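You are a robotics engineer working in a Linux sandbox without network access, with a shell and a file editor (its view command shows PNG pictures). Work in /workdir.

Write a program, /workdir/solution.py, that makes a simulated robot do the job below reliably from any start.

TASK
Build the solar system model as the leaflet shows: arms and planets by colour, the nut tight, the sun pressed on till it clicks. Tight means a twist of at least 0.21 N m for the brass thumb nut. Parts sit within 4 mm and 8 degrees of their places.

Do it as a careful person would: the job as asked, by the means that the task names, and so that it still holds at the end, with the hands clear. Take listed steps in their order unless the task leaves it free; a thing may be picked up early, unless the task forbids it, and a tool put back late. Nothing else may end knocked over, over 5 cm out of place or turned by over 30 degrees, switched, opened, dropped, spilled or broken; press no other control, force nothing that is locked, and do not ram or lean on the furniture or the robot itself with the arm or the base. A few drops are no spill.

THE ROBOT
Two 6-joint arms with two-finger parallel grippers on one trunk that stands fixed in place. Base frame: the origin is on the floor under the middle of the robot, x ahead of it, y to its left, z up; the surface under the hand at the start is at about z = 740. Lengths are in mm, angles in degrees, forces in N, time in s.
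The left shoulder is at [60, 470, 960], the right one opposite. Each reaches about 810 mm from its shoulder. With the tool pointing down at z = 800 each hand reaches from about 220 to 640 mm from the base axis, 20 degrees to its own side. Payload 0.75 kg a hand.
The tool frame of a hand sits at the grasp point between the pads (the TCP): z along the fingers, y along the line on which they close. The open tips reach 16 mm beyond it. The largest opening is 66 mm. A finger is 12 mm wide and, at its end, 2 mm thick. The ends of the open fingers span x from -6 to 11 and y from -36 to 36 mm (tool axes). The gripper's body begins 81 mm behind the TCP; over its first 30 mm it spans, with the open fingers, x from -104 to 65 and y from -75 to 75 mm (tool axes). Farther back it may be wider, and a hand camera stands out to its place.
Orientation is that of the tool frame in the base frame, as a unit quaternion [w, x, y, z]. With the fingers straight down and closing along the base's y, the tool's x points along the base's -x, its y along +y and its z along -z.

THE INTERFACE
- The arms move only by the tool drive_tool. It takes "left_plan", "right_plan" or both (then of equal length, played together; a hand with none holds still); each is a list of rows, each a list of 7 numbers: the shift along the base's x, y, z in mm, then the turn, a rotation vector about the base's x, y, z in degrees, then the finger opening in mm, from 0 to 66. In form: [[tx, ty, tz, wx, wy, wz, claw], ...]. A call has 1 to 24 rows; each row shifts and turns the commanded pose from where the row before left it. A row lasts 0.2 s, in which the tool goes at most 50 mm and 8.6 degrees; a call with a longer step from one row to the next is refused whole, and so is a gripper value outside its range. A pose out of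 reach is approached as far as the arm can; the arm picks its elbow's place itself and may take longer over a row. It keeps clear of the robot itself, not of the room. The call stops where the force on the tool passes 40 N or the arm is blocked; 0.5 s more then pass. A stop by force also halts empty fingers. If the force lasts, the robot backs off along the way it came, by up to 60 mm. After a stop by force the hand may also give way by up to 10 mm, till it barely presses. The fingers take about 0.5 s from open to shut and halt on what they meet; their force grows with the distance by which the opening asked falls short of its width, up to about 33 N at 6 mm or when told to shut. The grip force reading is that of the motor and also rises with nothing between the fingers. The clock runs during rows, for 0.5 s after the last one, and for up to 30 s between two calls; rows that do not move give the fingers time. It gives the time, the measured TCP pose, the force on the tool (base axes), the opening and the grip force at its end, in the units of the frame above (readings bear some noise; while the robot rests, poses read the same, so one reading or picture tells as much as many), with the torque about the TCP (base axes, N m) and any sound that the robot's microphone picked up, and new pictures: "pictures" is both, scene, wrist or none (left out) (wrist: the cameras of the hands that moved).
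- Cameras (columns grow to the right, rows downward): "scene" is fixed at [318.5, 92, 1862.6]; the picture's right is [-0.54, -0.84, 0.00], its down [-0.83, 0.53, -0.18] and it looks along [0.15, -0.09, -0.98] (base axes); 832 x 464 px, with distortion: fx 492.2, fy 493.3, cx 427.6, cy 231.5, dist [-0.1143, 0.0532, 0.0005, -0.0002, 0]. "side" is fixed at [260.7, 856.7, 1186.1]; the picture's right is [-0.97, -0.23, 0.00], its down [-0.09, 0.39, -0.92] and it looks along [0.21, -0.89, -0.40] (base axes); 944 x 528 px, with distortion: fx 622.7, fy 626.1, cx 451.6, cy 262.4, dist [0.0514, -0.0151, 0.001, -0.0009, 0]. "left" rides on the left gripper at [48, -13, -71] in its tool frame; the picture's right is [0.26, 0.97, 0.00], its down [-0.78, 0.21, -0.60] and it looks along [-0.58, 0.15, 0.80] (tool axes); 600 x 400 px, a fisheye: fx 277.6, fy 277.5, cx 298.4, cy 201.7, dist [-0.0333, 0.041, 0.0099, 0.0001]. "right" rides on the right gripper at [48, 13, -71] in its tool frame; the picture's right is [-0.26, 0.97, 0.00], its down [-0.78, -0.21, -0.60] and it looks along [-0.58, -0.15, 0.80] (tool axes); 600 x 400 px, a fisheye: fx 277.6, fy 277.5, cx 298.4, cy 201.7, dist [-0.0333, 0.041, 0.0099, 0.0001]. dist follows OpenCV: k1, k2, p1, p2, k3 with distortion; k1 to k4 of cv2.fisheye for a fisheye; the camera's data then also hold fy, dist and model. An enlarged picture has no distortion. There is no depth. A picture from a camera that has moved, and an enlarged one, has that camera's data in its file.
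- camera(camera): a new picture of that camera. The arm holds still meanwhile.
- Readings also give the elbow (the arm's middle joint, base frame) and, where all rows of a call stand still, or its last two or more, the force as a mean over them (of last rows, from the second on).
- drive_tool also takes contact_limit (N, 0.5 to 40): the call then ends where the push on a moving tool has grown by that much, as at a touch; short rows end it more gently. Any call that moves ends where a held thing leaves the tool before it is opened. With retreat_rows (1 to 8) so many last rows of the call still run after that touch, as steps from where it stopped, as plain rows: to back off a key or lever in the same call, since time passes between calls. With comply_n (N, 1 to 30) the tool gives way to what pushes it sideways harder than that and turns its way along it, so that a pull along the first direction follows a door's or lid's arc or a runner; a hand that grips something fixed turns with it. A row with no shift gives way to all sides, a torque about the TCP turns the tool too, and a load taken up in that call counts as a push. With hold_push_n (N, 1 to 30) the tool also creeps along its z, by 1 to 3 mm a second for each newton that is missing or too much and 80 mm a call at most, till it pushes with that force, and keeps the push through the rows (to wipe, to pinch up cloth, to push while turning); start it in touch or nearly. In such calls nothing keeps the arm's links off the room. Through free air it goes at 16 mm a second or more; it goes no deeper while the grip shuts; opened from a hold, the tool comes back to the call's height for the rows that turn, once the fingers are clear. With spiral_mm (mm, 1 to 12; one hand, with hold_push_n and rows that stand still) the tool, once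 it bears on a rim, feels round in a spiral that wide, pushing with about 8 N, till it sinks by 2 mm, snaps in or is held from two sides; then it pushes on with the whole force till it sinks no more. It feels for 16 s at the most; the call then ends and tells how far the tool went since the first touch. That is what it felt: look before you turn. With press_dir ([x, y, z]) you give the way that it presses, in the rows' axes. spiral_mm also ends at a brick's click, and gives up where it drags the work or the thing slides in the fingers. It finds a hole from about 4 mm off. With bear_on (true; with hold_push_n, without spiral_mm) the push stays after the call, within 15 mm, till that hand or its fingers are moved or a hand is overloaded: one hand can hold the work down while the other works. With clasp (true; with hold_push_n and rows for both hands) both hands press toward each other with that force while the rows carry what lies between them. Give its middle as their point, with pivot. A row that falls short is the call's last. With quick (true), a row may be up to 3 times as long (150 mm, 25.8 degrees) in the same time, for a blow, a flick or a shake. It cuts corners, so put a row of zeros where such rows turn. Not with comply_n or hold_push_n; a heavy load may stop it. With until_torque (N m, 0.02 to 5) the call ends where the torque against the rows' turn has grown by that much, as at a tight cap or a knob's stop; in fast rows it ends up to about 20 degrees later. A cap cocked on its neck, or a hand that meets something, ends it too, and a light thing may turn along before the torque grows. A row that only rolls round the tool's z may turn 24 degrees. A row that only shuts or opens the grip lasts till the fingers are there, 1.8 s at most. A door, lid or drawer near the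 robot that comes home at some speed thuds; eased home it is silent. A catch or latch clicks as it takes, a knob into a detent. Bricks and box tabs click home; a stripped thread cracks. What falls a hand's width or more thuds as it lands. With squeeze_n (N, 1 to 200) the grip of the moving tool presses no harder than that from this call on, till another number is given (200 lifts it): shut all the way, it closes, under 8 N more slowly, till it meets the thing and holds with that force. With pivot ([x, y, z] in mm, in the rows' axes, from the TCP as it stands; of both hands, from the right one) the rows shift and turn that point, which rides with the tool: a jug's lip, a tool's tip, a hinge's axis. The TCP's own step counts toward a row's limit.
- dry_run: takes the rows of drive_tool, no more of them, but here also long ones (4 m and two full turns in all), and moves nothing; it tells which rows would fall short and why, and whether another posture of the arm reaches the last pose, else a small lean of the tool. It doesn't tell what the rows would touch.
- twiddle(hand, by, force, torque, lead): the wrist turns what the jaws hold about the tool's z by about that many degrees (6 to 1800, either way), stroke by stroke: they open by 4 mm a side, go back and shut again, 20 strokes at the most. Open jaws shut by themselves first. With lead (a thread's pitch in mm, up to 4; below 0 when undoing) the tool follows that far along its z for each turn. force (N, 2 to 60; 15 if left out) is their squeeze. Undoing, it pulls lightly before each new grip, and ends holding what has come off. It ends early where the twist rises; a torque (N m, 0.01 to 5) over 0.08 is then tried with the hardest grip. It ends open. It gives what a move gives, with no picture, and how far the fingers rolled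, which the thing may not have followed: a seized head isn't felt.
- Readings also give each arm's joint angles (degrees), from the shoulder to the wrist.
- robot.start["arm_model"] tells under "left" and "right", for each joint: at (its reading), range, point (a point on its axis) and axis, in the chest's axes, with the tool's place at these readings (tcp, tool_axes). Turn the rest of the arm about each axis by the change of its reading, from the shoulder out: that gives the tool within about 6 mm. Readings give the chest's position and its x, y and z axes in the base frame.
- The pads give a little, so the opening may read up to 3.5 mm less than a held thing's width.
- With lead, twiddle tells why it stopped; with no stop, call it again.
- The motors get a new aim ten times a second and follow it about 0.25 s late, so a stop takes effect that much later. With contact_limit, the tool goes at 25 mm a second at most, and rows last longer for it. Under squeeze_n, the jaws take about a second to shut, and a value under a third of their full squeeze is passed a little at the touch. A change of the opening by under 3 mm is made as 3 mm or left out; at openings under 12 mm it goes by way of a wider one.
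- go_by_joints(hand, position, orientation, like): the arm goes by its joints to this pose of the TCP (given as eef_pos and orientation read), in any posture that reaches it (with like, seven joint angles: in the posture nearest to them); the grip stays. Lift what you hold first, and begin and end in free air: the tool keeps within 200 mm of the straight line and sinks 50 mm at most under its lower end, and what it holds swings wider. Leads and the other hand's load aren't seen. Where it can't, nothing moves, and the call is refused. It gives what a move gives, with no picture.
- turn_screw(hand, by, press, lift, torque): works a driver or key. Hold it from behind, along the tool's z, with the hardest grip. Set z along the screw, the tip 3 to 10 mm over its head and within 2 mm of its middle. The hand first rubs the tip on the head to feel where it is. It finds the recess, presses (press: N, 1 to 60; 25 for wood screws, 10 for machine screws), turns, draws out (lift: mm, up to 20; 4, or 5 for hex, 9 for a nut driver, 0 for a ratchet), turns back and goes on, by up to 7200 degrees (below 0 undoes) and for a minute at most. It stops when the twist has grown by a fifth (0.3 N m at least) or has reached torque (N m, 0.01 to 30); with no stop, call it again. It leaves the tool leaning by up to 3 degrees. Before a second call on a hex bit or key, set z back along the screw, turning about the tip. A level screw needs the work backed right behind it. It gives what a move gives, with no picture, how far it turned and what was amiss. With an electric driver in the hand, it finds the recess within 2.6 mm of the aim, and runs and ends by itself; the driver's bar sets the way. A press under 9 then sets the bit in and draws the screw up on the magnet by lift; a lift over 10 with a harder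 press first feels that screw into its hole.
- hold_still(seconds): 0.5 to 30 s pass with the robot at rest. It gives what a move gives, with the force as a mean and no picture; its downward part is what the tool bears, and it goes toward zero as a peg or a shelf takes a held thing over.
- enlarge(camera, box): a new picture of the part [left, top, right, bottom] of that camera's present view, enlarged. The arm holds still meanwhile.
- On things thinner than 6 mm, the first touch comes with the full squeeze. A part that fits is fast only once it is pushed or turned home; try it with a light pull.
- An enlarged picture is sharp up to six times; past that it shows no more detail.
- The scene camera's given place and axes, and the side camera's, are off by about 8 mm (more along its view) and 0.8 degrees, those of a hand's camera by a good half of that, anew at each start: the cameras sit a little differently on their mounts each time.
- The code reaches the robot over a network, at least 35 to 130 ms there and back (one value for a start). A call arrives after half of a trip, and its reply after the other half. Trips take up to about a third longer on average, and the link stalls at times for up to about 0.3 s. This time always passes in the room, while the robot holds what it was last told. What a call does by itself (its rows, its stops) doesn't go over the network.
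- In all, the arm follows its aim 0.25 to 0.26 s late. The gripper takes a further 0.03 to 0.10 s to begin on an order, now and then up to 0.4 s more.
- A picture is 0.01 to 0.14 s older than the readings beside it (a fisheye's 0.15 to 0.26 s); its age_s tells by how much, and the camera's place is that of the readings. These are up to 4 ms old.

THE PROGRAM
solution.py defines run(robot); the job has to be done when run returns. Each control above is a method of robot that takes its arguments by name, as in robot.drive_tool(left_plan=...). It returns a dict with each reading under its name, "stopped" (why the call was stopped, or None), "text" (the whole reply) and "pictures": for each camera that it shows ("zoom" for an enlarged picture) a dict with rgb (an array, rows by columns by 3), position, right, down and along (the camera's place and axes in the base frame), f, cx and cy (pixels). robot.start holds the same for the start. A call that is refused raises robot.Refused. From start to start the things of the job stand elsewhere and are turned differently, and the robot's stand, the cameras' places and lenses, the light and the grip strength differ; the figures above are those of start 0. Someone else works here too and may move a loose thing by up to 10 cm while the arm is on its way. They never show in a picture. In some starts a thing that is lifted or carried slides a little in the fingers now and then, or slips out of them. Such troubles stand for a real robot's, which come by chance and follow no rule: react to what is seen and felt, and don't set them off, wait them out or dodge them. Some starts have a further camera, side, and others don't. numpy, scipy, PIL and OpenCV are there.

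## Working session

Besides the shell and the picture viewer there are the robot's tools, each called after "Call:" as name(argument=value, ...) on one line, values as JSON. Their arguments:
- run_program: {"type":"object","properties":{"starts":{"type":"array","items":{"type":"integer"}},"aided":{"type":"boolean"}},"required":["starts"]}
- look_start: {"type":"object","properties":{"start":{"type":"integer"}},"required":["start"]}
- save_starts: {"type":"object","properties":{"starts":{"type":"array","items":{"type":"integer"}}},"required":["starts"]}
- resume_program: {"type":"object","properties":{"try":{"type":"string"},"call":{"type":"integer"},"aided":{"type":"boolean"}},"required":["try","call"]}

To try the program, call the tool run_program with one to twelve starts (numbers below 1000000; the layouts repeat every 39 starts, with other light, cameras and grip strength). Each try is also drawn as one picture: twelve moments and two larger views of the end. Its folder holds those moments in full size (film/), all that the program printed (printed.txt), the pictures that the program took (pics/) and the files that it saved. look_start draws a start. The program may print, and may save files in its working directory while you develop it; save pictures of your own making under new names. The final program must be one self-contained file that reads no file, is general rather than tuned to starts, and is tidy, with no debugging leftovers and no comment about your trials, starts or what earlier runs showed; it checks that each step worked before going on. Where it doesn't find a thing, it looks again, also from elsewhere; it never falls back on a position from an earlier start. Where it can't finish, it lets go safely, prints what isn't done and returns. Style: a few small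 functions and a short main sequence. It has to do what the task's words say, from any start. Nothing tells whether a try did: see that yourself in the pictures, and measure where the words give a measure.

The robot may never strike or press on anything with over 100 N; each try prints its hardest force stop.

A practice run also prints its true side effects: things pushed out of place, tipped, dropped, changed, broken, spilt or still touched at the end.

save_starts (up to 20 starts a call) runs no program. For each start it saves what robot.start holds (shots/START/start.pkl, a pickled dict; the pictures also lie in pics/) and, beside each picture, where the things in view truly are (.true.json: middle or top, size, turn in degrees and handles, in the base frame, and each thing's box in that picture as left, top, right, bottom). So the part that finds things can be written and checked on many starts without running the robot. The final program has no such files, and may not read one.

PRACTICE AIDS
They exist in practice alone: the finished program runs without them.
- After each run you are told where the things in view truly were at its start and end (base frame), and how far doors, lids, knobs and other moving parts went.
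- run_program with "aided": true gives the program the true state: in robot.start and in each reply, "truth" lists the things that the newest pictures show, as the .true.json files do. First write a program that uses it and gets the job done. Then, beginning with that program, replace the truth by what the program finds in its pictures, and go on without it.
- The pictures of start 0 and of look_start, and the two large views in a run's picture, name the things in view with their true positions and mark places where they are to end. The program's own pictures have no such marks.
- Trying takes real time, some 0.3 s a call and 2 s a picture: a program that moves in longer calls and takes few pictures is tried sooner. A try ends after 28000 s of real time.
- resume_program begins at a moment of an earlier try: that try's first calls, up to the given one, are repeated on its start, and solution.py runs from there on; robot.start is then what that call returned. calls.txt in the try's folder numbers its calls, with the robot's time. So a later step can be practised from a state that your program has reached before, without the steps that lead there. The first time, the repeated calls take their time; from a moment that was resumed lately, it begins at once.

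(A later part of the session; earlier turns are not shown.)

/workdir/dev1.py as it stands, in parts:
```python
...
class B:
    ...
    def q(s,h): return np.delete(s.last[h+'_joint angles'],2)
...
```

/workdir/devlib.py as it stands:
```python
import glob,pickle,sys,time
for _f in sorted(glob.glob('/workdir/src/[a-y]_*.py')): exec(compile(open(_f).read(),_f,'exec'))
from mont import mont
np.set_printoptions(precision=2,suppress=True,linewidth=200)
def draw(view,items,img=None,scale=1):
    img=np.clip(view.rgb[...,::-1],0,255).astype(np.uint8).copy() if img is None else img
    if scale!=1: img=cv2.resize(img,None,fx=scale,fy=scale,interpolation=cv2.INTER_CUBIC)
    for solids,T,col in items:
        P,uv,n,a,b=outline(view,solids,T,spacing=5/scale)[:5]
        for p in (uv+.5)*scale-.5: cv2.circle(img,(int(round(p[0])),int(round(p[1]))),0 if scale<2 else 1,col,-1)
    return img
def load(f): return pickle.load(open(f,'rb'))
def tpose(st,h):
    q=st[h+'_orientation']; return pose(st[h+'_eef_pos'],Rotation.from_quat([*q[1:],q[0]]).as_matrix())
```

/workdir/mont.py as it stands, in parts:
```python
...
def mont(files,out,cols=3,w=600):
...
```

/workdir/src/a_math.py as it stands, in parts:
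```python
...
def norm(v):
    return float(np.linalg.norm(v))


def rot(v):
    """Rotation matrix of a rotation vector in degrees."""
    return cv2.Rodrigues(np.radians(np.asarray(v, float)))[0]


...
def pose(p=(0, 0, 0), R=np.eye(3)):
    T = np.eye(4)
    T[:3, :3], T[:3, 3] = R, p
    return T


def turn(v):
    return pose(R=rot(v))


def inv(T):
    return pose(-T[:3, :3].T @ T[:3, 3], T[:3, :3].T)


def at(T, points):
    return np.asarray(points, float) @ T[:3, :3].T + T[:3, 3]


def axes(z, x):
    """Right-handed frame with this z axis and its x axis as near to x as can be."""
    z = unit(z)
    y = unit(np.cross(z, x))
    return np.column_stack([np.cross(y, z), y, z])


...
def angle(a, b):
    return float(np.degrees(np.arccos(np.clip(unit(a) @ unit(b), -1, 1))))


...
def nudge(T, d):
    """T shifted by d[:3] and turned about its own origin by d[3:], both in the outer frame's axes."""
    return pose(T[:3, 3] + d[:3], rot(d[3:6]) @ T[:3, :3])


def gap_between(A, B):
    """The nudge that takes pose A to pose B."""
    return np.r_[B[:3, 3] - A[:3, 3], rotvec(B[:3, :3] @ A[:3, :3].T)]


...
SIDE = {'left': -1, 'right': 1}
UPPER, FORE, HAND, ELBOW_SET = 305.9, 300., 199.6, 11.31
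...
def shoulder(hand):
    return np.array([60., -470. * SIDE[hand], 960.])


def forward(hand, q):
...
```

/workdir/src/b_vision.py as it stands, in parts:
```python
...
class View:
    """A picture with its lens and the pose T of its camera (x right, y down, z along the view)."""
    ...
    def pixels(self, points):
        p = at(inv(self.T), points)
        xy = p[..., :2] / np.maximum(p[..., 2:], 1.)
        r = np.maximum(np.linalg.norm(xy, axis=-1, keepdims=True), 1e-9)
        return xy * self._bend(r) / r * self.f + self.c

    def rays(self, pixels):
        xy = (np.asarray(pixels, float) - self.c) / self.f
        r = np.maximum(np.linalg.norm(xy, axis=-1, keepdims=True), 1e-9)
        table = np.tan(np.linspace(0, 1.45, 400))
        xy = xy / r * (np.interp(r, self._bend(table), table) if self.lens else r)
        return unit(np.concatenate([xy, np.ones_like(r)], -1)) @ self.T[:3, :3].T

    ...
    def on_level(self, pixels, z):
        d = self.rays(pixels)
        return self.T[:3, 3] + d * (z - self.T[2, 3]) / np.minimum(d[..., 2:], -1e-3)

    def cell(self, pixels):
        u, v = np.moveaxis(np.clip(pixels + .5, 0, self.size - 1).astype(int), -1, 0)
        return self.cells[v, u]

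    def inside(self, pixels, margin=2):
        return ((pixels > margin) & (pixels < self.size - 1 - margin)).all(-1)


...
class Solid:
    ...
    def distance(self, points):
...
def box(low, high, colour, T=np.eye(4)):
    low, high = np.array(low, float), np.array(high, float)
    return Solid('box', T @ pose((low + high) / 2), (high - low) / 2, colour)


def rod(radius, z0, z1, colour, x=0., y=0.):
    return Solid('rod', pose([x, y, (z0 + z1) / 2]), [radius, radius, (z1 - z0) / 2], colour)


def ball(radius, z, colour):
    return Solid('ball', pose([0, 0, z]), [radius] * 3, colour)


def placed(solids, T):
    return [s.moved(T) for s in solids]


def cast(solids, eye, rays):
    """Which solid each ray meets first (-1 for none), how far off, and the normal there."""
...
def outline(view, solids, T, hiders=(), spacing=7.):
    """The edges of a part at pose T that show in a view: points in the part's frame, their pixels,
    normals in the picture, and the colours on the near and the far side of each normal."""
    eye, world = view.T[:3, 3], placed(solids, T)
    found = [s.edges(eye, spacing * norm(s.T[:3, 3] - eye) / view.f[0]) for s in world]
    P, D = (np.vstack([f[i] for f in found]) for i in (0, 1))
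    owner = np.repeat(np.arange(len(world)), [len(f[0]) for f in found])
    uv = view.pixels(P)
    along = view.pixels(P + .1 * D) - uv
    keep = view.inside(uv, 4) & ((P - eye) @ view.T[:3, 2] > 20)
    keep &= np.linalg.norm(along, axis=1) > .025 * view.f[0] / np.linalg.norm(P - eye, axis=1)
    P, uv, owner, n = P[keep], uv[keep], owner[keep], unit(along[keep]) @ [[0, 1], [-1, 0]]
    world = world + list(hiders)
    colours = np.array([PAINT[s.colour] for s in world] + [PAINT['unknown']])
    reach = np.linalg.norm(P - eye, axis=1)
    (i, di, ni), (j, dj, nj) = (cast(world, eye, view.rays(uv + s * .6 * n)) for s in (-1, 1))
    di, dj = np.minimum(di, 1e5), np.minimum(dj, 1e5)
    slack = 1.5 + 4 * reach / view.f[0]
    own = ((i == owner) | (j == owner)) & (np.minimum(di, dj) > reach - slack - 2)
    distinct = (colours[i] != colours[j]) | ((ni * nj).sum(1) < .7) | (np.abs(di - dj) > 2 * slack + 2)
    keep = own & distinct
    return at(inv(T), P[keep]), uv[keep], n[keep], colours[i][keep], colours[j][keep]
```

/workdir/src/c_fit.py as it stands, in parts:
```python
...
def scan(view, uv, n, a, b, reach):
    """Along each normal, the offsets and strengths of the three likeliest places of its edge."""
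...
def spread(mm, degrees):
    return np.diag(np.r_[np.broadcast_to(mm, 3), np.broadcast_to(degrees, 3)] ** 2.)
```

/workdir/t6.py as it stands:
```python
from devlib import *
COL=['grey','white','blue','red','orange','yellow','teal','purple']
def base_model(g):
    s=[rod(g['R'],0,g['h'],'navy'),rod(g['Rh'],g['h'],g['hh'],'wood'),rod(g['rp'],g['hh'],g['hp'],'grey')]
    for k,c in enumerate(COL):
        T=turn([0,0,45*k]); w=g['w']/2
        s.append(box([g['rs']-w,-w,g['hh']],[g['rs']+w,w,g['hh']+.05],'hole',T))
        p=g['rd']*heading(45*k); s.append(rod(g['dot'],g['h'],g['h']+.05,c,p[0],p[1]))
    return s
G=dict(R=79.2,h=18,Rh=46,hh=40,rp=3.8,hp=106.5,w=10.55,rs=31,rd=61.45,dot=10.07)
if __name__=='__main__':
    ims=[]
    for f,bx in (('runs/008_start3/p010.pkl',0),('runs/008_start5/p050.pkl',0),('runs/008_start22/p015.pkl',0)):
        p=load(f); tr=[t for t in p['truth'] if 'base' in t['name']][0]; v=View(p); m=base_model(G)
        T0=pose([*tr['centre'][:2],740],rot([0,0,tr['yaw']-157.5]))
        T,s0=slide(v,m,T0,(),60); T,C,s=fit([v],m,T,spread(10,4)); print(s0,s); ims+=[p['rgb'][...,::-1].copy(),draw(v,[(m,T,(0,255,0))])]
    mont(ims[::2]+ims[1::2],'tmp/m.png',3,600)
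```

```bash
cd /workdir && cat > t8.py <<'E'
from t6 import *
out=load('tmp/cal.pkl')
def solve(fun,p,it=4):
    for k in range(it):
        r=fun(p)
        if k<2: J=np.array([(fun(p+.01*e)-r)/.01 for e in np.eye(len(p))]).T
        w=1/(1+(r/3)**2) if k else np.ones(len(r)); p=p-np.linalg.solve((J.T*w)@J,(J.T*w)@r)
    return p,np.linalg.inv((J.T*w)@J)
def corr(h,q,e):
    S=pose(shoulder(h)); return nudge(S,e[6:12])@inv(S)@forward(h,q+e[:6])@inv(forward(h,q))
CAL={}
for st,D in out.items():
  for h in SIDE:
    d=[x for x in D if x['h']==h and x['s']>.45]
    Ms=np.array([inv(x['tool'])@x['told'] for x in d]); M=Ms.mean(0); M[:3,:3]=axes(M[:3,2],M[:3,0])
    def err(p):
        r=[]
        for x in d:
            B=inv(x['told'])@x['T']; B[:3,3]*=1+p[18]/100
            B=corr(h,x['q'],p)@x['told']@inv(M)@nudge(M,p[12:18])@B
            r.append(gap_between(x['T0']@pose([0,0,35]),B@pose([0,0,35])))
        return np.array(r)
    W=[np.linalg.inv(np.linalg.cholesky(x['C']+spread(.2,.08))) for x in d]
    for sc in (.001,3):
        sd=np.r_[[4]*6,[8]*3,[1]*3,[8]*3,[.6]*3,sc]
        p,C=solve(lambda p:np.r_[np.concatenate([w@e for w,e in zip(W,err(p))]),p/sd],np.zeros(19))
        if sc<1: CAL[st,h]=(p,M)
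        print(st,h,'rms',err(p).std(0),'dq',p[:6],'sh',p[6:12],'cam',p[12:18],'scale %.2f %.2f'%(p[18],C[18,18]**.5))
  print(M[:3].ravel(),Ms.std(0)[:3,3])
pickle.dump(CAL,open('tmp/CAL.pkl','wb'))
E
./py t8.py
```

```text
3 left rms [0.18 0.23 0.38 0.1  0.15 0.04] dq [ 0.32  0.09 -0.18 -0.08  0.08 -0.76] sh [ 2.69  3.65 -2.11 -0.31  0.01 -0.02] cam [-2.49  1.67  1.37  0.1  -0.72  0.02] scale 0.00 0.00
3 left rms [0.18 0.19 0.3  0.1  0.15 0.04] dq [ 0.3   0.15 -0.2  -0.08  0.08 -0.78] sh [ 2.53  3.62 -2.02 -0.35 -0.02 -0.02] cam [-2.04  1.54 -0.46  0.09 -0.71  0.02] scale 0.52 0.16
3 right rms [0.36 0.57 0.38 0.16 0.12 0.14] dq [ 0.64 -0.06 -0.14 -3.46  3.91  0.99] sh [ 9.16  4.85 -2.88 -0.42  0.09  0.04] cam [-2.27 -1.13  0.27  0.16 -0.22 -0.12] scale 0.00 0.00
3 right rms [0.35 0.57 0.39 0.16 0.12 0.14] dq [ 0.64 -0.04 -0.14 -3.47  3.91  0.99] sh [ 9.12  4.85 -2.87 -0.41  0.09  0.04] cam [-2.2  -1.11 -0.03  0.16 -0.21 -0.12] scale 0.09 0.18
[ -0.26  -0.78  -0.58  48.07   0.97  -0.21  -0.15  12.77   0.    -0.6    0.8  -70.81] [0.27 0.34 0.11]
5 left rms [0.19 0.24 0.21 0.16 0.14 0.05] dq [ 0.12  0.08  0.07 -0.32 -0.11  0.57] sh [-0.58  0.62 -2.72 -0.26 -0.21 -0.01] cam [ 3.16  1.   -2.14  0.1  -0.24  0.01] scale -0.00 0.00
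5 left rms [0.19 0.24 0.21 0.16 0.14 0.05] dq [ 0.12  0.08  0.07 -0.32 -0.11  0.57] sh [-0.58  0.62 -2.72 -0.26 -0.21 -0.01] cam [ 3.15  1.   -2.11  0.1  -0.24  0.01] scale -0.01 0.15
5 right rms [0.23 0.18 0.32 0.11 0.08 0.03] dq [-0.02  0.28 -0.13 -0.34  0.04  1.07] sh [-1.13  1.29 -2.47  0.23 -0.27 -0.  ] cam [ 7.02  5.61 -7.81 -0.13 -0.33 -0.03] scale -0.00 0.00
5 right rms [0.23 0.18 0.32 0.11 0.08 0.03] dq [-0.02  0.28 -0.13 -0.34  0.04  1.07] sh [-1.12  1.29 -2.48  0.23 -0.27 -0.  ] cam [ 6.97  5.59 -7.65 -0.13 -0.33 -0.03] scale -0.04 0.14
[ -0.26  -0.78  -0.58  48.08   0.97  -0.21  -0.15  12.75  -0.    -0.6    0.8  -70.9 ] [0.29 0.28 0.18]
22 left rms [0.12 0.19 0.27 0.1  0.11 0.05] dq [ 0.16  0.11 -0.69  0.91 -0.47  0.39] sh [-2.09  4.18 -2.93 -0.47  0.23 -0.01] cam [-0.44  3.01 -3.88 -0.21 -0.14 -0.02] scale 0.00 0.00
22 left rms [0.12 0.17 0.25 0.1  0.11 0.05] dq [ 0.17  0.15 -0.7   0.91 -0.47  0.38] sh [-2.1   4.21 -2.91 -0.5   0.21 -0.01] cam [-0.28  2.96 -4.49 -0.21 -0.14 -0.04] scale 0.18 0.15
22 right rms [0.15 0.19 0.34 0.12 0.1  0.03] dq [-0.38 -0.14 -0.3   0.55 -0.89 -0.32] sh [-6.29  0.84 -1.25  0.21  0.33 -0.02] cam [-4.34 -7.64  1.5  -0.08  0.11  0.  ] scale 0.00 0.00
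22 right rms [0.16 0.17 0.31 0.12 0.1  0.03] dq [-0.39 -0.11 -0.31  0.55 -0.89 -0.33] sh [-6.42  0.89 -1.23  0.23  0.32 -0.02] cam [-4.16 -7.61  0.82 -0.08  0.11 -0.  ] scale 0.21 0.15
[ -0.26  -0.78  -0.58  48.05   0.97  -0.21  -0.15  12.79   0.    -0.6    0.8  -71.05] [0.29 0.33 0.17]
27 left rms [0.29 0.8  0.56 0.23 0.17 0.08] dq [-1.36 -0.    0.1   3.67  2.67  2.07] sh [ 7.2   1.1  -3.13 -0.65 -0.13  0.08] cam [  5.36 -10.52 -11.46  -0.05  -0.47  -0.1 ] scale -0.00 0.00
27 left rms [0.29 0.79 0.55 0.23 0.17 0.08] dq [-1.36 -0.02  0.1   3.67  2.66  2.07] sh [ 7.15  1.09 -3.05 -0.64 -0.12  0.08] cam [  5.24 -10.47 -11.03  -0.05  -0.47  -0.1 ] scale -0.11 0.20
27 right rms [0.3  0.28 0.32 0.12 0.09 0.04] dq [-0.41  0.36 -0.15  1.94  2.44  0.13] sh [ 8.21 -3.84 -2.96  0.54 -0.3  -0.03] cam [-6.27 -1.47 -0.37  0.02 -0.22  0.07] scale 0.00 0.00
27 right rms [0.3  0.28 0.32 0.12 0.09 0.04] dq [-0.41  0.37 -0.16  1.94  2.44  0.13] sh [ 8.18 -3.84 -2.96  0.54 -0.31 -0.03] cam [-6.24 -1.46 -0.52  0.03 -0.22  0.07] scale 0.04 0.15
[ -0.26  -0.78  -0.58  48.04   0.97  -0.21  -0.15  12.67   0.    -0.6    0.8  -70.86] [0.24 0.27 0.17]
```

```bash
cd /workdir && cat > t9.py <<'E'
from t6 import *
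out=load('tmp/cal.pkl')
def solve(fun,p,it=4):
    for k in range(it):
        r=fun(p)
        if k<2: J=np.array([(fun(p+.01*e)-r)/.01 for e in np.eye(len(p))]).T
        w=1/(1+(r/3)**2) if k else np.ones(len(r)); p=p-np.linalg.solve((J.T*w)@J,(J.T*w)@r)
    return p,fun(p)
def grav(h,q):
    def U(q):
        T=forward(h,q); w=T[:3,3]-HAND*T[:3,2]; e=shoulder(h)+UPPER*(rot(SIDE[h]*q[0]*Z)@rot((q[1]+ELBOW_SET)*Y))[:,2]
        return 9.81e-3*(.8*e[2]*.6+.9*(e[2]*.4+w[2]*.6)+.8*at(T,[-8,0,-110])[2])
    return np.array([-(U(q+.01*e)-U(q))/np.radians(.01) for e in np.eye(6)])
def fk(h,q,E):
    s=SIDE[h]; N=lambda i:pose(E[i,:3],rot(E[i,3:]))
    return pose(shoulder(h))@N(0)@turn(s*q[0]*Z)@N(1)@turn((q[1]+ELBOW_SET)*Y)@pose(UPPER*Z)@N(2)@turn((q[2]-ELBOW_SET)*Y)@pose(FORE*Z)@N(3)@turn(s*q[3]*Z)@N(4)@turn(q[4]*Y)@N(5)@turn(s*q[5]*Z)@pose(HAND*Z)
for st,h in ((3,'right'),(27,'left'),(27,'right'),(5,'left'),(22,'left')):
    d=[x for x in out[st] if x['h']==h and x['s']>.45]
    Ms=np.array([inv(x['tool'])@x['told'] for x in d]); M=Ms.mean(0); M[:3,:3]=axes(M[:3,2],M[:3,0])
    g=np.array([grav(h,x['q']) for x in d]); F0=[inv(forward(h,x['q']))@x['told']@inv(M) for x in d]
    W=[np.linalg.inv(np.linalg.cholesky(x['C']+spread(.2,.08))) for x in d]
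    for name,act in (('base',[]),('shift',[0,1,2,3,4,5]),('shiftxyz',[0,1,2]),('wrist',list(range(24,36))),('xyz+wrist',[0,1,2]+list(range(24,36))),('xyz+grav',[0,1,2]+list(range(48,54))),('xyz+sign',[0,1,2]+list(range(54,60))),('all',list(range(36))),('all+grav',list(range(36))+list(range(48,60)))):
        act=np.array(act+list(range(36,48)),int); sd=np.r_[np.tile([5,5,5,1,1,1],6),[4]*6,[8]*3,[.6]*3,[3]*6,[2]*6][act]
        def err(z):
            p=np.zeros(60); p[act]=z
            return np.array([gap_between(x['T0']@pose([0,0,35]),fk(h,x['q']+p[36:42]+p[48:54]*g[i]+p[54:]*np.tanh(g[i]/.05),p[:36].reshape(6,6))@F0[i]@nudge(M,p[42:48])@inv(x['told'])@x['T']@pose([0,0,35])) for i,x in enumerate(d)])
        p,r=solve(lambda p:np.r_[np.concatenate([w@e for w,e in zip(W,err(p))]),p/sd],np.zeros(len(act)))
        print(st,h,'%-10s'%name,'cost %.0f'%(r@r/2),err(p).std(0),p[:-12] if len(p)<28 else '')
E
time ./py t9.py
```

```text
3 right base       cost 1626 [1.34 1.04 1.57 0.26 0.24 0.14] []
3 right shift      cost 148 [0.36 0.58 0.38 0.16 0.12 0.14] [ 9.13  4.86 -2.85 -0.42  0.09  0.04]
3 right shiftxyz   cost 177 [0.38 0.59 0.44 0.2  0.1  0.14] [ 7.62  5.5  -3.8 ]
3 right wrist      cost 250 [0.55 0.49 0.58 0.25 0.13 0.21] [ 2.35  0.63  4.57 -0.06  0.22 -0.19 -5.64  0.66  0.85  0.12  0.22  0.03]
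3 right xyz+wrist  cost 143 [0.33 0.6  0.4  0.18 0.1  0.11] [ 8.44  5.59 -4.11 -0.87  0.37  0.12  0.03  0.2  -0.2   0.68  0.37 -0.14 -0.12  0.2   0.05]
3 right xyz+grav   cost 156 [0.35 0.62 0.39 0.2  0.12 0.13] [ 7.4   4.58 -1.39  0.   -0.01 -0.04  0.15  0.43 -1.47]
3 right xyz+sign   cost 150 [0.36 0.6  0.43 0.18 0.1  0.13] [ 7.73  4.82 -2.48  0.    0.08 -0.04 -0.01  0.08 -0.1 ]
3 right all        cost 84 [0.18 0.41 0.33 0.17 0.1  0.14] 
3 right all+grav   cost 75 [0.19 0.35 0.37 0.17 0.1  0.15] 
27 left base       cost 501 [0.57 0.84 0.45 0.29 0.36 0.14] []
27 left shift      cost 235 [0.29 0.8  0.56 0.22 0.17 0.08] [ 7.13  1.05 -3.12 -0.65 -0.13  0.08]
27 left shiftxyz   cost 265 [0.3  0.8  0.57 0.3  0.16 0.11] [ 9.57  2.5  -0.63]
27 left wrist      cost 259 [0.38 0.54 0.39 0.25 0.36 0.1 ] [ 1.05  0.9   1.54  0.01  0.15 -0.19 -0.85  0.91 -1.94  0.4   0.15 -0.12]
27 left xyz+wrist  cost 148 [0.36 0.53 0.36 0.3  0.17 0.1 ] [10.21  2.8  -1.38  0.25  0.22 -0.18  0.08  0.14 -0.19  0.19  0.22 -3.    0.22  0.15 -0.15]
27 left xyz+grav   cost 240 [0.28 0.82 0.5  0.26 0.12 0.1 ] [10.44  2.08 -3.21  0.    0.03 -0.05 -0.28 -0.17 -1.22]
27 left xyz+sign   cost 250 [0.3  0.78 0.53 0.29 0.14 0.11] [ 9.56  2.76 -1.28  0.   -0.1   0.03 -0.05 -0.05 -0.09]
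27 left all        cost 107 [0.33 0.39 0.39 0.22 0.18 0.07] 
27 left all+grav   cost 66 [0.3  0.33 0.34 0.17 0.13 0.08] 
27 right base       cost 479 [0.43 0.62 0.39 0.23 0.39 0.1 ] []
27 right shift      cost 73 [0.3  0.28 0.32 0.12 0.09 0.04] [ 8.15 -3.79 -2.95  0.54 -0.3  -0.03]
27 right shiftxyz   cost 117 [0.31 0.29 0.35 0.2  0.14 0.05] [ 9.48 -4.26 -0.87]
27 right wrist      cost 289 [0.38 0.29 0.41 0.18 0.39 0.13] [ 0.83 -0.81  1.89 -0.04  0.13  0.11 -0.63 -0.82  0.06 -0.19  0.13 -0.03]
27 right xyz+wrist  cost 96 [0.32 0.19 0.29 0.21 0.14 0.05] [ 9.5  -4.43 -0.66  0.1  -0.    0.17 -0.05  0.13  0.11  0.26 -0.    0.03 -0.04  0.13  0.02]
27 right xyz+grav   cost 98 [0.34 0.28 0.35 0.15 0.08 0.06] [ 9.85 -4.34 -3.07 -0.    0.   -0.07 -0.35 -0.19 -1.11]
27 right xyz+sign   cost 105 [0.33 0.31 0.35 0.18 0.11 0.04] [ 9.45 -4.35 -1.79 -0.   -0.04 -0.01 -0.06 -0.05 -0.09]
27 right all        cost 43 [0.27 0.22 0.23 0.1  0.08 0.04] 
27 right all+grav   cost 32 [0.25 0.17 0.23 0.09 0.07 0.03] 
5 left base       cost 73 [0.19 0.25 0.22 0.17 0.15 0.04] []
5 left shift      cost 44 [0.19 0.24 0.21 0.16 0.14 0.05] [-0.57  0.63 -2.71 -0.26 -0.21 -0.01]
5 left shiftxyz   cost 58 [0.2  0.24 0.22 0.19 0.16 0.04] [-0.14  0.76 -1.18]
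5 left wrist      cost 66 [0.18 0.26 0.22 0.19 0.15 0.07] [-0.08 -0.19 -0.27  0.02 -0.01  0.02  0.48 -0.19 -0.03 -0.07 -0.01 -0.04]
5 left xyz+wrist  cost 55 [0.18 0.24 0.22 0.2  0.15 0.05] [ 0.42  0.56 -1.64 -0.1  -0.18 -0.31  0.05 -0.01  0.02  0.02 -0.18 -0.2  -0.1  -0.01 -0.04]
5 left xyz+grav   cost 45 [0.2  0.22 0.19 0.17 0.14 0.05] [ 0.17  0.46 -3.08  0.    0.01  0.04 -0.22 -0.21 -0.94]
5 left xyz+sign   cost 53 [0.21 0.23 0.21 0.18 0.15 0.05] [-0.26  0.83 -1.57  0.   -0.03  0.01 -0.04 -0.02 -0.06]
5 left all        cost 38 [0.2  0.21 0.2  0.16 0.14 0.05] 
5 left all+grav   cost 31 [0.21 0.24 0.21 0.14 0.12 0.06] 
22 left base       cost 449 [0.48 0.48 0.61 0.12 0.11 0.07] []
22 left shift      cost 31 [0.12 0.19 0.27 0.1  0.11 0.05] [-2.09  4.17 -2.92 -0.47  0.23 -0.01]
22 left shiftxyz   cost 84 [0.12 0.2  0.25 0.23 0.17 0.07] [ 2.05  6.72 -2.75]
22 left wrist      cost 119 [0.24 0.22 0.36 0.11 0.15 0.18] [-1.09  1.17 -1.52  0.09 -0.04 -0.06  3.19  1.17 -1.89  0.16 -0.04 -0.04]
22 left xyz+wrist  cost 51 [0.2  0.14 0.25 0.16 0.16 0.05] [ 0.58  4.98 -2.71 -0.05  0.89 -0.27  0.06 -0.03 -0.06  0.29  0.89 -1.01  0.12 -0.03 -0.05]
22 left xyz+grav   cost 72 [0.12 0.19 0.29 0.21 0.15 0.07] [ 2.33  5.98 -4.86  0.    0.01  0.04 -0.25 -0.29 -0.85]
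22 left xyz+sign   cost 79 [0.14 0.2  0.26 0.22 0.17 0.07] [ 1.86  6.64 -3.04  0.   -0.04 -0.13 -0.02 -0.03 -0.05]
22 left all        cost 26 [0.11 0.18 0.24 0.1  0.1  0.05] 
22 left all+grav   cost 22 [0.12 0.17 0.22 0.08 0.08 0.04] 
real	0m12.672s
user	0m12.592s
sys	0m0.068s
```

```bash
cd /workdir && cat > src/d_find.py <<'E'


# ---------------------------------------------------------------- finding a part anywhere in a picture
RANDOM = np.random.default_rng(1)


def cloud(solids, low, high, n):
    """n random points whose distance from the surface of the solids lies between low (inside) and high (outside)."""
    points = np.vstack([at(s.T, RANDOM.uniform(-1, 1, (int(40 * n * s.half.max() ** .5), 3)) * (s.half + max(high, 0)))
                        for s in solids])
    depth = np.min([s.distance(points) for s in solids], 0)
    return RANDOM.permutation(points[(depth > low) & (depth < high)])[:n]


def glance(views, part, poses):
    """A quick score for each of many poses: the part's paints inside it, none around it, and resting on the table."""
    points = np.einsum('nij,kj->nki', poses[:, :3, :3], np.vstack([part.core, part.halo])) + poses[:, None, :3, 3]
    paints = np.r_[part.core_paints, [PAINT[part.colour]] * len(part.halo)]
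    weights = np.r_[np.full(len(part.core), 1 / len(part.core)), np.full(len(part.halo), -.8 / len(part.halo))]
    score = 0.
    for view in views:
        uv = view.pixels(points)
        score = score + (BELIEF[paints, view.cell(uv)] * view.inside(uv)) @ weights / len(views)
    lowest = points[:, :len(part.core), 2].min(1) - TABLE
    return score - .01 * np.maximum(-lowest - 2, 0) - .001 * np.maximum(lowest - 14, 0)


def spots(view, part, where):
    """Places on the table's level under each patch of the part's colour that is of a likely size."""
    count, label, stats, middles = cv2.connectedComponentsWithStats((BELIEF[PAINT[part.colour]][view.cells] > .5).view(np.uint8))
    places = view.on_level(middles, TABLE + 20)
    area = stats[:, 4] * (np.linalg.norm(places - view.T[:3, 3], axis=1) / view.f[0]) ** 2 / part.area
    likely = np.abs(np.log(area + 1e-9)) + 9 * ~where(places)
    return [RANDOM.choice(np.argwhere(label == i)[:, ::-1], 600) for i in np.argsort(likely)[:5] if i and likely[i] < 2.3]


def seeds(view, part, pixels):
    """Random resting poses of the part that each cover one of the pixels."""
    n = len(pixels)
    R = Rotation.from_rotvec(RANDOM.uniform(0, 2 * np.pi, (n, 1)) * Z).as_matrix() @ RANDOM.choice(part.rests, n)
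    core = np.einsum('nij,kj->nki', R, part.core[part.core_paints == PAINT[part.colour]])
    point = core[np.arange(n), RANDOM.integers(0, core.shape[1], n)]
    height = TABLE + RANDOM.uniform(1, 13, n) + point[:, 2] - core[..., 2].min(1)
    poses = np.tile(np.eye(4), (n, 1, 1))
    poses[:, :3, :3], poses[:, :3, 3] = R, view.on_level(pixels, height[:, None]) - point
    return poses


def distinct(part, poses, scores, count):
    """The best-scoring poses that differ from one another."""
    marks = np.einsum('nij,kj->nki', poses[:, :3, :3], part.marks) + poses[:, None, :3, 3]
    chosen, scores = [], scores.copy()
    while len(chosen) < count and scores.max() > -1:
        chosen.append(scores.argmax())
        scores[np.linalg.norm(marks - marks[chosen[-1]], axis=2).max(1) < 25] = -1
    return poses[chosen]


def climb(views, part, poses):
    """Each pose improved by random steps of falling size; returns the poses and their scores."""
    n, tries = len(poses), 30
    for size in (1, 1, .7, .7, .5, .5, .35, .25):
        step = RANDOM.normal(0, size, (n, tries, 6)) * (RANDOM.random((n, tries, 6)) < .5) * (np.arange(tries) > 0)[:, None]
        turns = Rotation.from_rotvec((step[..., 3:] * part.wobble).reshape(-1, 3), degrees=True).as_matrix()
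        trial = np.repeat(poses @ pose(part.middle), tries, 0)
        trial[:, :3, 3] += 4 * step[..., :3].reshape(-1, 3)
        trial[:, :3, :3] = trial[:, :3, :3] @ turns
        trial = trial @ pose(-part.middle)
        scores = glance(views, part, trial).reshape(n, tries)
        poses = trial.reshape(n, tries, 4, 4)[np.arange(n), scores.argmax(1)]
    return poses, scores.max(1)


def overlap(views, part, T, hiders=()):
    """How well the part's paints in the views cover its drawing at pose T and no more, from 0 to 1."""
    both, either = 0., 1e-6
    for view in views:
        uv = view.pixels(at(T, part.halo))
        low, high = uv.min(0), uv.max(0)
        low, high = low - .15 * (high - low).max(), high + .15 * (high - low).max()
        grid = np.stack(np.meshgrid(*np.linspace(low, high, 60).T), -1).reshape(-1, 2)
        grid = grid[view.inside(grid)]
        if len(grid):
            world = placed(part.solids, T) + list(hiders) + view.hiders
            first, cells = cast(world, view.T[:3, 3], view.rays(grid))[0], view.cell(grid)
            paints = np.array([PAINT[s.colour] for s in world])[first]
            own = (first >= 0) & (first < len(part.solids)) & (paints != PAINT['unknown'])
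            both += BELIEF[paints[own], cells[own]].sum()
            either += own.sum() + (BELIEF[PAINT[part.colour], cells[first < 0]] ** 2).sum()
    return both / either


def about_middle(part, T, mm, degrees):
    """Covariance of a pose that may be off by so much at the part's middle, and turned about it."""
    J = np.eye(6)
    J[:3, 3:] = np.radians(np.cross(np.eye(3), T[:3, :3] @ part.middle))
    return J @ spread(mm, degrees) @ J.T


def refine(views, part, T, prior, hiders=(), reach=2.):
    """The part's outline fitted to the views from within reach (mm). Returns the pose, its covariance and a score."""
    first = np.clip(max(reach * v.f[0] / norm(v.T[:3, 3] - T[:3, 3]) for v in views), 4, 24)
    T, covariance, share = fit(views, part.solids, T, prior, hiders, np.geomspace(first, 3, 2 + int(first / 5)).round())
    return T, covariance, share * overlap(views, part, T, hiders)


def find(views, part, where, hiders=()):
    """The likeliest pose of a part in the views among the places allowed, with its score (0 if none is seen)."""
    poses = [seeds(view, part, pixels) for view in views for pixels in spots(view, part, where)]
    if not poses:
        return None, 0.
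    poses = np.vstack(poses)
    poses, scores = climb(views, part, distinct(part, poses, glance(views, part, poses), 14))
    fits = [refine(views, part, T, about_middle(part, T, 4, 12), hiders) for T in distinct(part, poses, scores, 5)]
    return max(((T, score) for T, _, score in fits), key=lambda found: found[1])
E
cat > src/e_parts.py <<'E'


# ---------------------------------------------------------------- the parts
TABLE = 740.
PLANETS = {  # colour, length of the arm, radius of the ball; in their order round the base
    'mercury': ('grey', 53, 9), 'venus': ('white', 66, 12), 'earth': ('blue', 79, 12.5), 'mars': ('red', 92, 10.5),
    'jupiter': ('orange', 107, 23), 'saturn': ('yellow', 123, 19), 'uranus': ('teal', 139, 16), 'neptune': ('purple', 155, 15.5)}


class Part:
    """A part's shape, the ways in which it may rest, and its pose T as last seen."""

    def __init__(self, name, kind, solids, rests=((0, 0, 0),)):
        self.name, self.kind, self.solids, self.colour = name, kind, solids, solids[0].colour
        self.rests, self.T = np.array([rot(r) for r in rests]), None
        painted = [s for s in solids if s.colour != 'unknown']
        cores = [cloud([s], -2.5, -min(.8, s.half[2] / 2), 50 if s is solids[0] else 12) for s in painted]
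        self.core = np.vstack(cores)
        self.core_paints = np.repeat([PAINT[s.colour] for s in painted], [len(c) for c in cores])
        self.halo = cloud(solids, 3, 6, 60)
        self.middle, half = solids[0].T[:3, 3], solids[0].half
        self.area = 3.5 * half[0] * half[1]
        self.marks = self.middle + np.diag([half[0] * (kind in ('arm', 'base', 'board')), 0, 30])
        self.wobble = np.minimum(250 / np.array([max(half[1:]), max(half[::2]), max(half[:2])]), 15)


def arm_solids(colour, length, g=dict(w=6, h=10, heel=6, pw=5, pl=16, pr=2.5, ph=14, px=6)):
    return [box([-g['heel'], -g['w'], 0], [length - g['heel'], g['w'], g['h']], colour), box([-g['pw'], -g['pw'], -g['pl']], [g['pw'], g['pw'], 0], colour),
            rod(g['pr'], g['h'], g['h'] + g['ph'], 'brass', length - g['heel'] - g['px'])]


def ball_part(name, colour, radius, stem=6, length=15, more=()):
    lying = np.degrees(np.arccos(radius / np.hypot(radius + length, stem)) + np.arctan2(stem, radius + length))
    return Part(name, 'ball', [ball(radius, 0, colour), rod(stem, -radius - length, -.8 * radius, colour), *more],
                [(0, 0, 0), (0, 0, 0), (lying, 0, 0), (lying, 0, 0), (115, 0, 0), (160, 0, 0)])


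def make_parts():
    parts = []
    for name, (colour, length, radius) in PLANETS.items():
        parts.append(Part(name + ' arm', 'arm', arm_solids(colour, length), [(0, 0, 0), (0, 5, 0), (90, 0, 0), (-90, 0, 0)]))
        parts.append(ball_part(name + ' ball', colour, radius, more=[rod(22, -5, -3, colour)] * (name == 'saturn')))
    parts.append(ball_part('sun', 'sun', 28, 8, 14))
    parts.append(Part('clamp disc', 'disc', [rod(36, 0, 3, 'navy'), rod(10, 3, 22, 'navy'), rod(4.5, 22, 22.05, 'unknown')]))
    parts.append(Part('nut', 'nut', [rod(13, 0, 10, 'brass'), rod(4, 10, 10.05, 'unknown')]))
    parts.append(Part('ring', 'ring', [rod(29.5, 0, 4, 'brown'), rod(19, 4, 4.05, 'unknown')]))
    return {part.name: part for part in parts}
E
sed -i 's/world = world + list(hiders)$/world = world + list(hiders) + view.hiders/' src/b_vision.py
cat > t10.py <<'E'
from t6 import *
parts=make_parts()
ims=[]
for st in (3,22,27,5):
    d=f'runs/008_start{st}/'; ps=[load(d+f'p00{k}.pkl') for k in (1,2,3)]; vs=[View(p) for p in ps]
    tr={t['name']:t for p in ps for t in p['truth']}; items=[[] for v in vs]; t0=time.time(); o=[]
    for n,P in parts.items():
        best=(None,0)
        for v in vs:
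            r=find([v],P,lambda p:(p[:,0]>220)&(p[:,0]<720)&(abs(p[:,1])<600))
            if r[1]>best[1]: best=r
        P.T=best[0]
        if P.T is None: o.append(n+' NONE'); continue
        o.append('%s %.2f t%.0f/%s z%.0f'%(n[:3]+n[-4:][1],best[1],angle(P.T[:3,2],Z),tr[n]['tilt'] if n in tr else '',P.T[2,3]))
        for I in items: I.append((P.solids,P.T,(0,255,0)))
    print(st,time.time()-t0,'; '.join(o))
    pickle.dump({n:P.T for n,P in parts.items()},open(f'tmp/survey{st}.pkl','wb'))
    ims+=[draw(vs[k],items[k]) for k in (0,2)]
mont(ims[2:6],'tmp/m.png',2,832)
E
time ./py t10.py
```

```text
3 11.54705548286438 mera 0.29 t32/6 z752; mera 0.30 t48/0 z752; vena 0.33 t28/0 z756; vena 0.50 t17/0 z776; eara 0.72 t90/90 z747; eara 0.59 t26/0 z764; mara 0.34 t4/0 z760; mara 0.59 t156/0 z759; jupa 0.60 t90/90 z752; jupa 0.09 t66/0 z768; sata 0.52 t85/90 z760; sata 0.31 t14/169 z774; uraa 0.38 t15/0 z771; uraa 0.78 t20/0 z773; nepa 0.41 t119/90 z756; nepa 0.39 t40/ z771; sunu 0.68 t114/ z772; clai 0.06 t10/ z743; nutu 0.45 t9/ z752; rini 0.06 t18/ z755
22 12.702399492263794 mera 0.21 t128/90 z753; mera 0.48 t17/0 z770; vena 0.39 t150/5 z763; vena 0.66 t3/0 z771; eara 0.44 t111/90 z755; eara 0.29 t143/0 z758; mara 0.52 t10/12 z762; mara 0.81 t16/0 z772; jupa 0.55 t90/90 z757; jupa 0.10 t70/0 z761; sata 0.31 t25/2 z763; sata 0.45 t47/0 z765; uraa 0.45 t12/2 z771; uraa 0.47 t153/0 z762; nepa 0.29 t85/82 z746; nepa 0.39 t45/ z766; sunu 0.52 t90/ z766; clai 0.07 t14/ z744; nutu 0.27 t6/ z745; rini 0.07 t7/ z744
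27 13.663055658340454 mera 0.10 t34/0 z749; mera 0.41 t5/0 z762; vena 0.58 t79/90 z752; vena 0.70 t36/0 z767; eara 0.57 t104/90 z754; eara 0.68 t1/0 z776; mara 0.60 t89/90 z753; mara 0.84 t1/0 z774; jupa 0.06 t89/0 z760; jupa 0.27 t132/0 z757; sata 0.47 t95/90 z749; sata 0.41 t151/147 z756; uraa 0.44 t80/90 z758; uraa 0.87 t2/0 z774; nepa 0.41 t72/0 z756; nepa 0.38 t31/ z775; sunu 0.67 t71/ z780; clai 0.10 t16/ z745; nutu 0.22 t5/ z750; rini 0.58 t8/ z738
5 13.506924152374268 mera 0.25 t21/90 z761; mera 0.20 t75/0 z757; vena 0.59 t81/90 z744; vena 0.69 t18/0 z769; eara 0.34 t16/0 z753; eara 0.59 t0/0 z775; mara 0.59 t12/90 z761; mara 0.83 t14/0 z762; jupa 0.63 t88/89 z742; jupa 0.14 t122/0 z770; sata 0.36 t42/81 z759; sata 0.55 t42/0 z772; uraa 0.41 t62/90 z767; uraa 0.82 t18/0 z774; nepa 0.49 t13/0 z778; nepa 0.38 t50/ z776; sunu 0.66 t103/ z764; clai 0.10 t2/ z743; nutu 0.24 t21/ z743; rini 0.05 t10/ z743
real	0m53.033s
user	0m52.581s
sys	0m0.561s
```

View /workdir/tmp/m.png

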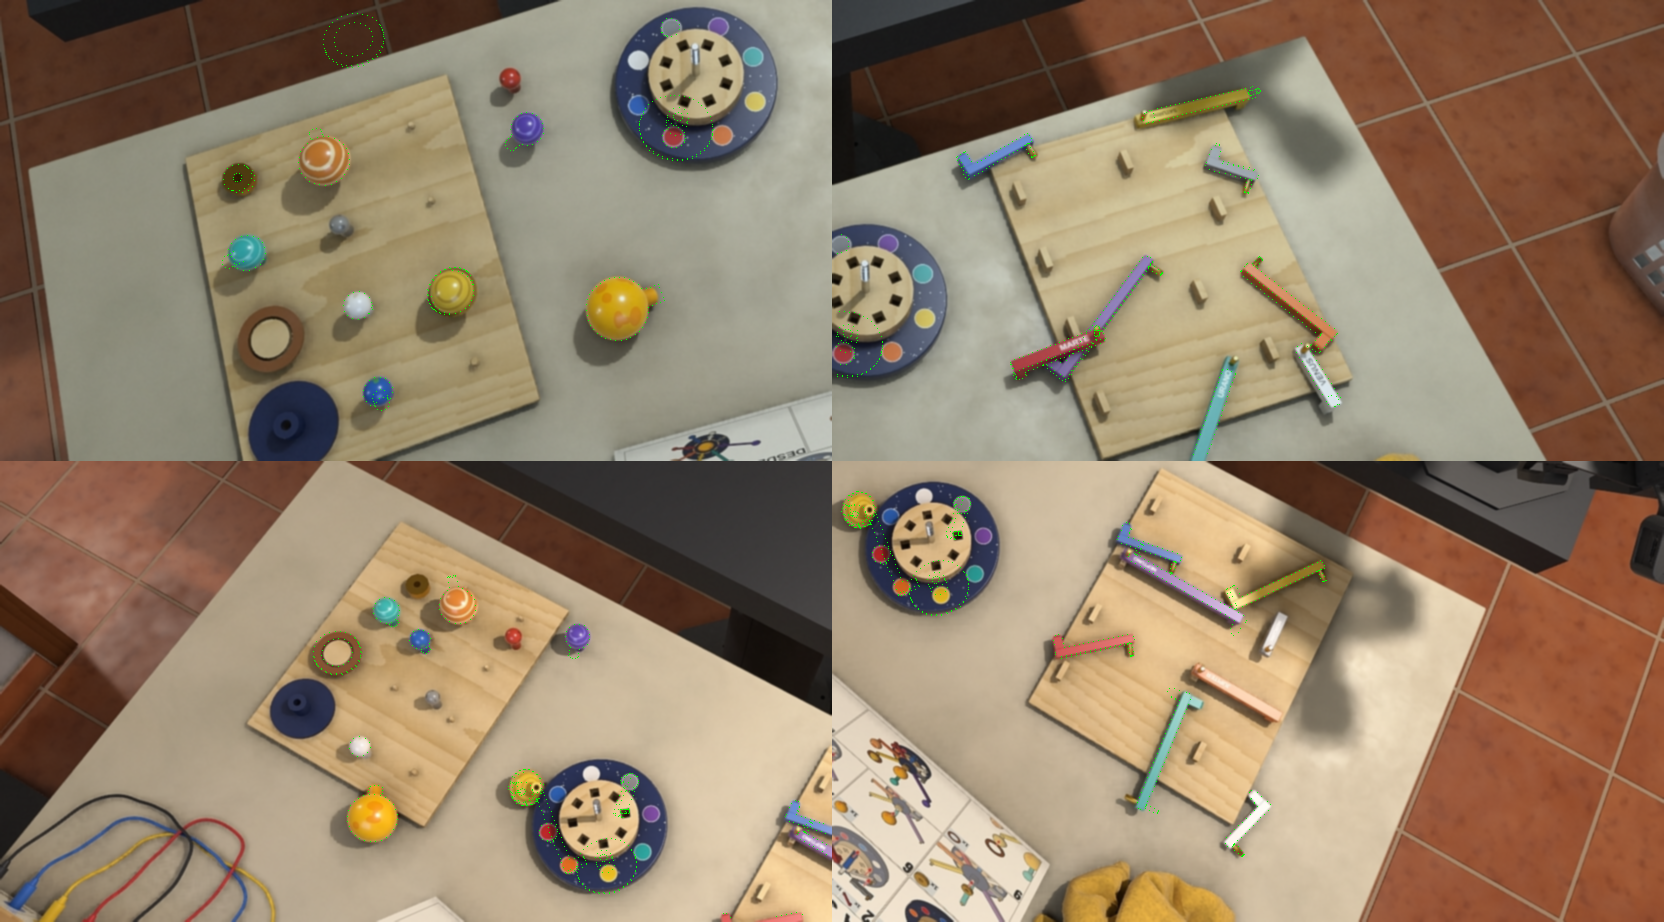

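```bash
cd /workdir && cat > t11.py <<'E'
from t6 import *
CAL=load('tmp/CAL.pkl')
def corr(h,q,e):
    S=pose(shoulder(h)); return nudge(S,e[6:12])@inv(S)@forward(h,q+e[:6])@inv(forward(h,q))
def cview(st,k):
    p=load(f'runs/008_start{st}/p{k:03d}.pkl'); v=View(p); h=p['cam']; e,M=CAL[st,h]
    v.T=corr(h,np.delete(p['state'][h+'_joint angles'],2),e)@v.told@inv(M)@nudge(M,e[12:18]); v.p=p; return v
def truths(st):
    return {t['name']:t for k in (0,1,2,3) for t in load(f'runs/008_start{st}/p{k:03d}.pkl')['truth']}
def shape_fit(items,model,G,keys,it=4,reach=8,prior=spread(3,3),verbose=True):
    G=dict(G)
    for k_ in range(it):
        Hs=np.eye(len(keys))*1e-1; gs=np.zeros(len(keys)); sh=[]; r=max(3,int(reach*(1-k_/it)))
        for I in items:
            m=model(G,I); ms=[model({**G,k:G[k]+.02},I) for k in keys]; pr=I[3] if len(I)>3 else prior
            I[1],C,s=fit(I[0],m,I[1],pr,reaches=(r,r)); sh.append(s); T=I[1]
            H=np.zeros((6+len(keys),)*2); g=np.zeros(6+len(keys)); H[:6,:6]=np.linalg.inv(pr)
            for v in I[0]:
                P,uv,n,a,b=outline(v,m,T)[:5]
                if len(P)<5: continue
                off,st=scan(v,uv,n,a,b,r)
                J=[((v.pixels(at(nudge(T,d),P))-uv)*n).sum(1)/.01 for d in .01*np.eye(6)]
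                own=np.argmin([np.abs(s.distance(P)) for s in m[::-1]],0); own=len(m)-1-own
                for mk in ms:
                    Q=P.copy()
                    for i,(s0,s1) in enumerate(zip(m,mk)):
                        k=own==i; Q[k]=at(s1.T,at(inv(s0.T),P[k])*s1.half/s0.half)
                    J.append(((v.pixels(at(T,Q))-uv)*n).sum(1)/.02)
                J=np.array(J).T; w=st*np.exp(-.5*(off/(r/2))**2); w/=w.sum(1,keepdims=True)+.1
                H+=(J.T*w.sum(1))@J; g+=J.T@(w*off).sum(1)
            A=np.linalg.solve(H[:6,:6],H[:6,6:]); Hs+=H[6:,6:]-H[6:,:6]@A; gs+=g[6:]-A.T@g[:6]
        d=np.linalg.solve(Hs,gs)
        for k,x in zip(keys,d): G[k]+=x
    if verbose: print({k:round(float(G[k]),2) for k in keys},np.round(np.mean(sh),3),np.round(np.min(sh),3))
    return G
if __name__=='__main__':
    parts=make_parts(); items=[]
    for st in (3,5,22,27):
        tr=truths(st); o=[]
        for i,n in enumerate(PLANETS):
            P=parts[n+' arm']; t=tr[n+' arm']; vs=[cview(st,28+2*i+k) for k in (0,1)]; assert vs[0].p['tag']==n+' arm'
            T,s=find(vs,P,lambda p:np.linalg.norm(p[:,:2]-t['centre'][:2],axis=1)<80)
            c=at(T,[P.middle[0],0,4]); o.append('%s %.2f t%.0f/%d %s'%(n[:3],s,angle(T[:3,2],Z),t['tilt'],np.round(c-t['centre'],1)))
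            if abs(angle(T[:3,2],Z)-t['tilt'])<8 and s>.2: items.append([vs,T,PLANETS[n]])
        print(st,'; '.join(o))
    g=dict(w=6,h=10,heel=6,pw=5,pl=16,pr=2.5,ph=14,px=6,dl=0)
    model=lambda g,I:arm_solids(I[2][0],I[2][1]+g['dl'],g)
    g=shape_fit(items,model,g,list(g),it=7)
    mont([draw(I[0][0],[(model(g,I),I[1],(0,255,0))]) for I in items[1::3]][:8],'tmp/m.png',4,450)
E
time ./py t11.py
```

```text
3 mer 0.13 t6/6 [ 2.8 -0.2 -2.5]; ven 0.26 t18/0 [  8.4  -3.4 -12.7]; ear 0.53 t92/90 [ 1.8  0.5 -2.1]; mar 0.30 t18/0 [ 5.1 -0.2 -6. ]; jup 0.62 t89/90 [ 2.7 -0.5 -1.9]; sat 0.38 t91/90 [ 3.   0.5 -1.8]; ura 0.41 t1/0 [ 2.6 -2.  -1.9]; nep 0.29 t90/90 [ 4.4  0.8 -4. ]
5 mer 0.18 t96/90 [ 1.7  0.1 -2.4]; ven 0.22 t72/90 [ 1.3  1.  -0. ]; ear 0.34 t6/0 [ 1.4 -0.8 -5.7]; mar 0.25 t97/90 [ 0.7 -0.2 -3.3]; jup 0.47 t90/89 [ 0.3  0.2 -3.1]; sat 0.38 t84/81 [ 0.5  0.6 -2.9]; ura 0.45 t84/90 [ 0.9  0.1 -1.8]; nep 0.36 t3/0 [ 0.8 20.6 -2. ]
22 mer 0.19 t94/90 [ 1.6  0.5 -2. ]; ven 0.11 t15/5 [ 7.1 -0.3  3.4]; ear 0.17 t95/90 [ 0.4  1.  -1.2]; mar 0.69 t13/12 [ 1.2 -2.3 -5.2]; jup 0.45 t91/90 [ 3.1 -1.9 -3.3]; sat 0.23 t101/2 [3.7 0.3 5. ]; ura 0.27 t113/2 [ 2.4 -0.9  1.3]; nep 0.15 t102/82 [ 3.5 -0.9 -0.5]
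27 mer 0.08 t33/0 [-0.7 -3.   0.8]; ven 0.09 t113/90 [-1.2 -0.3  3.6]; ear 0.30 t93/90 [-1.4 -1.  -2.2]; mar 0.24 t90/90 [-1.1 -0.1 -1.6]; jup 0.62 t2/0 [-2.  -0.9 -3.2]; sat 0.27 t101/90 [-2.7  3.9 -4.9]; ura 0.37 t88/90 [-1.7  0.1 -2. ]; nep 0.39 t1/0 [-1.2 -0.9 -2.1]
{'w': 5.84, 'h': 9.69, 'heel': 5.7, 'pw': 4.98, 'pl': 15.01, 'pr': 2.74, 'ph': 13.56, 'px': 5.79, 'dl': -0.58} 0.594 0.434
real	0m17.039s
user	0m16.600s
sys	0m0.447s
```

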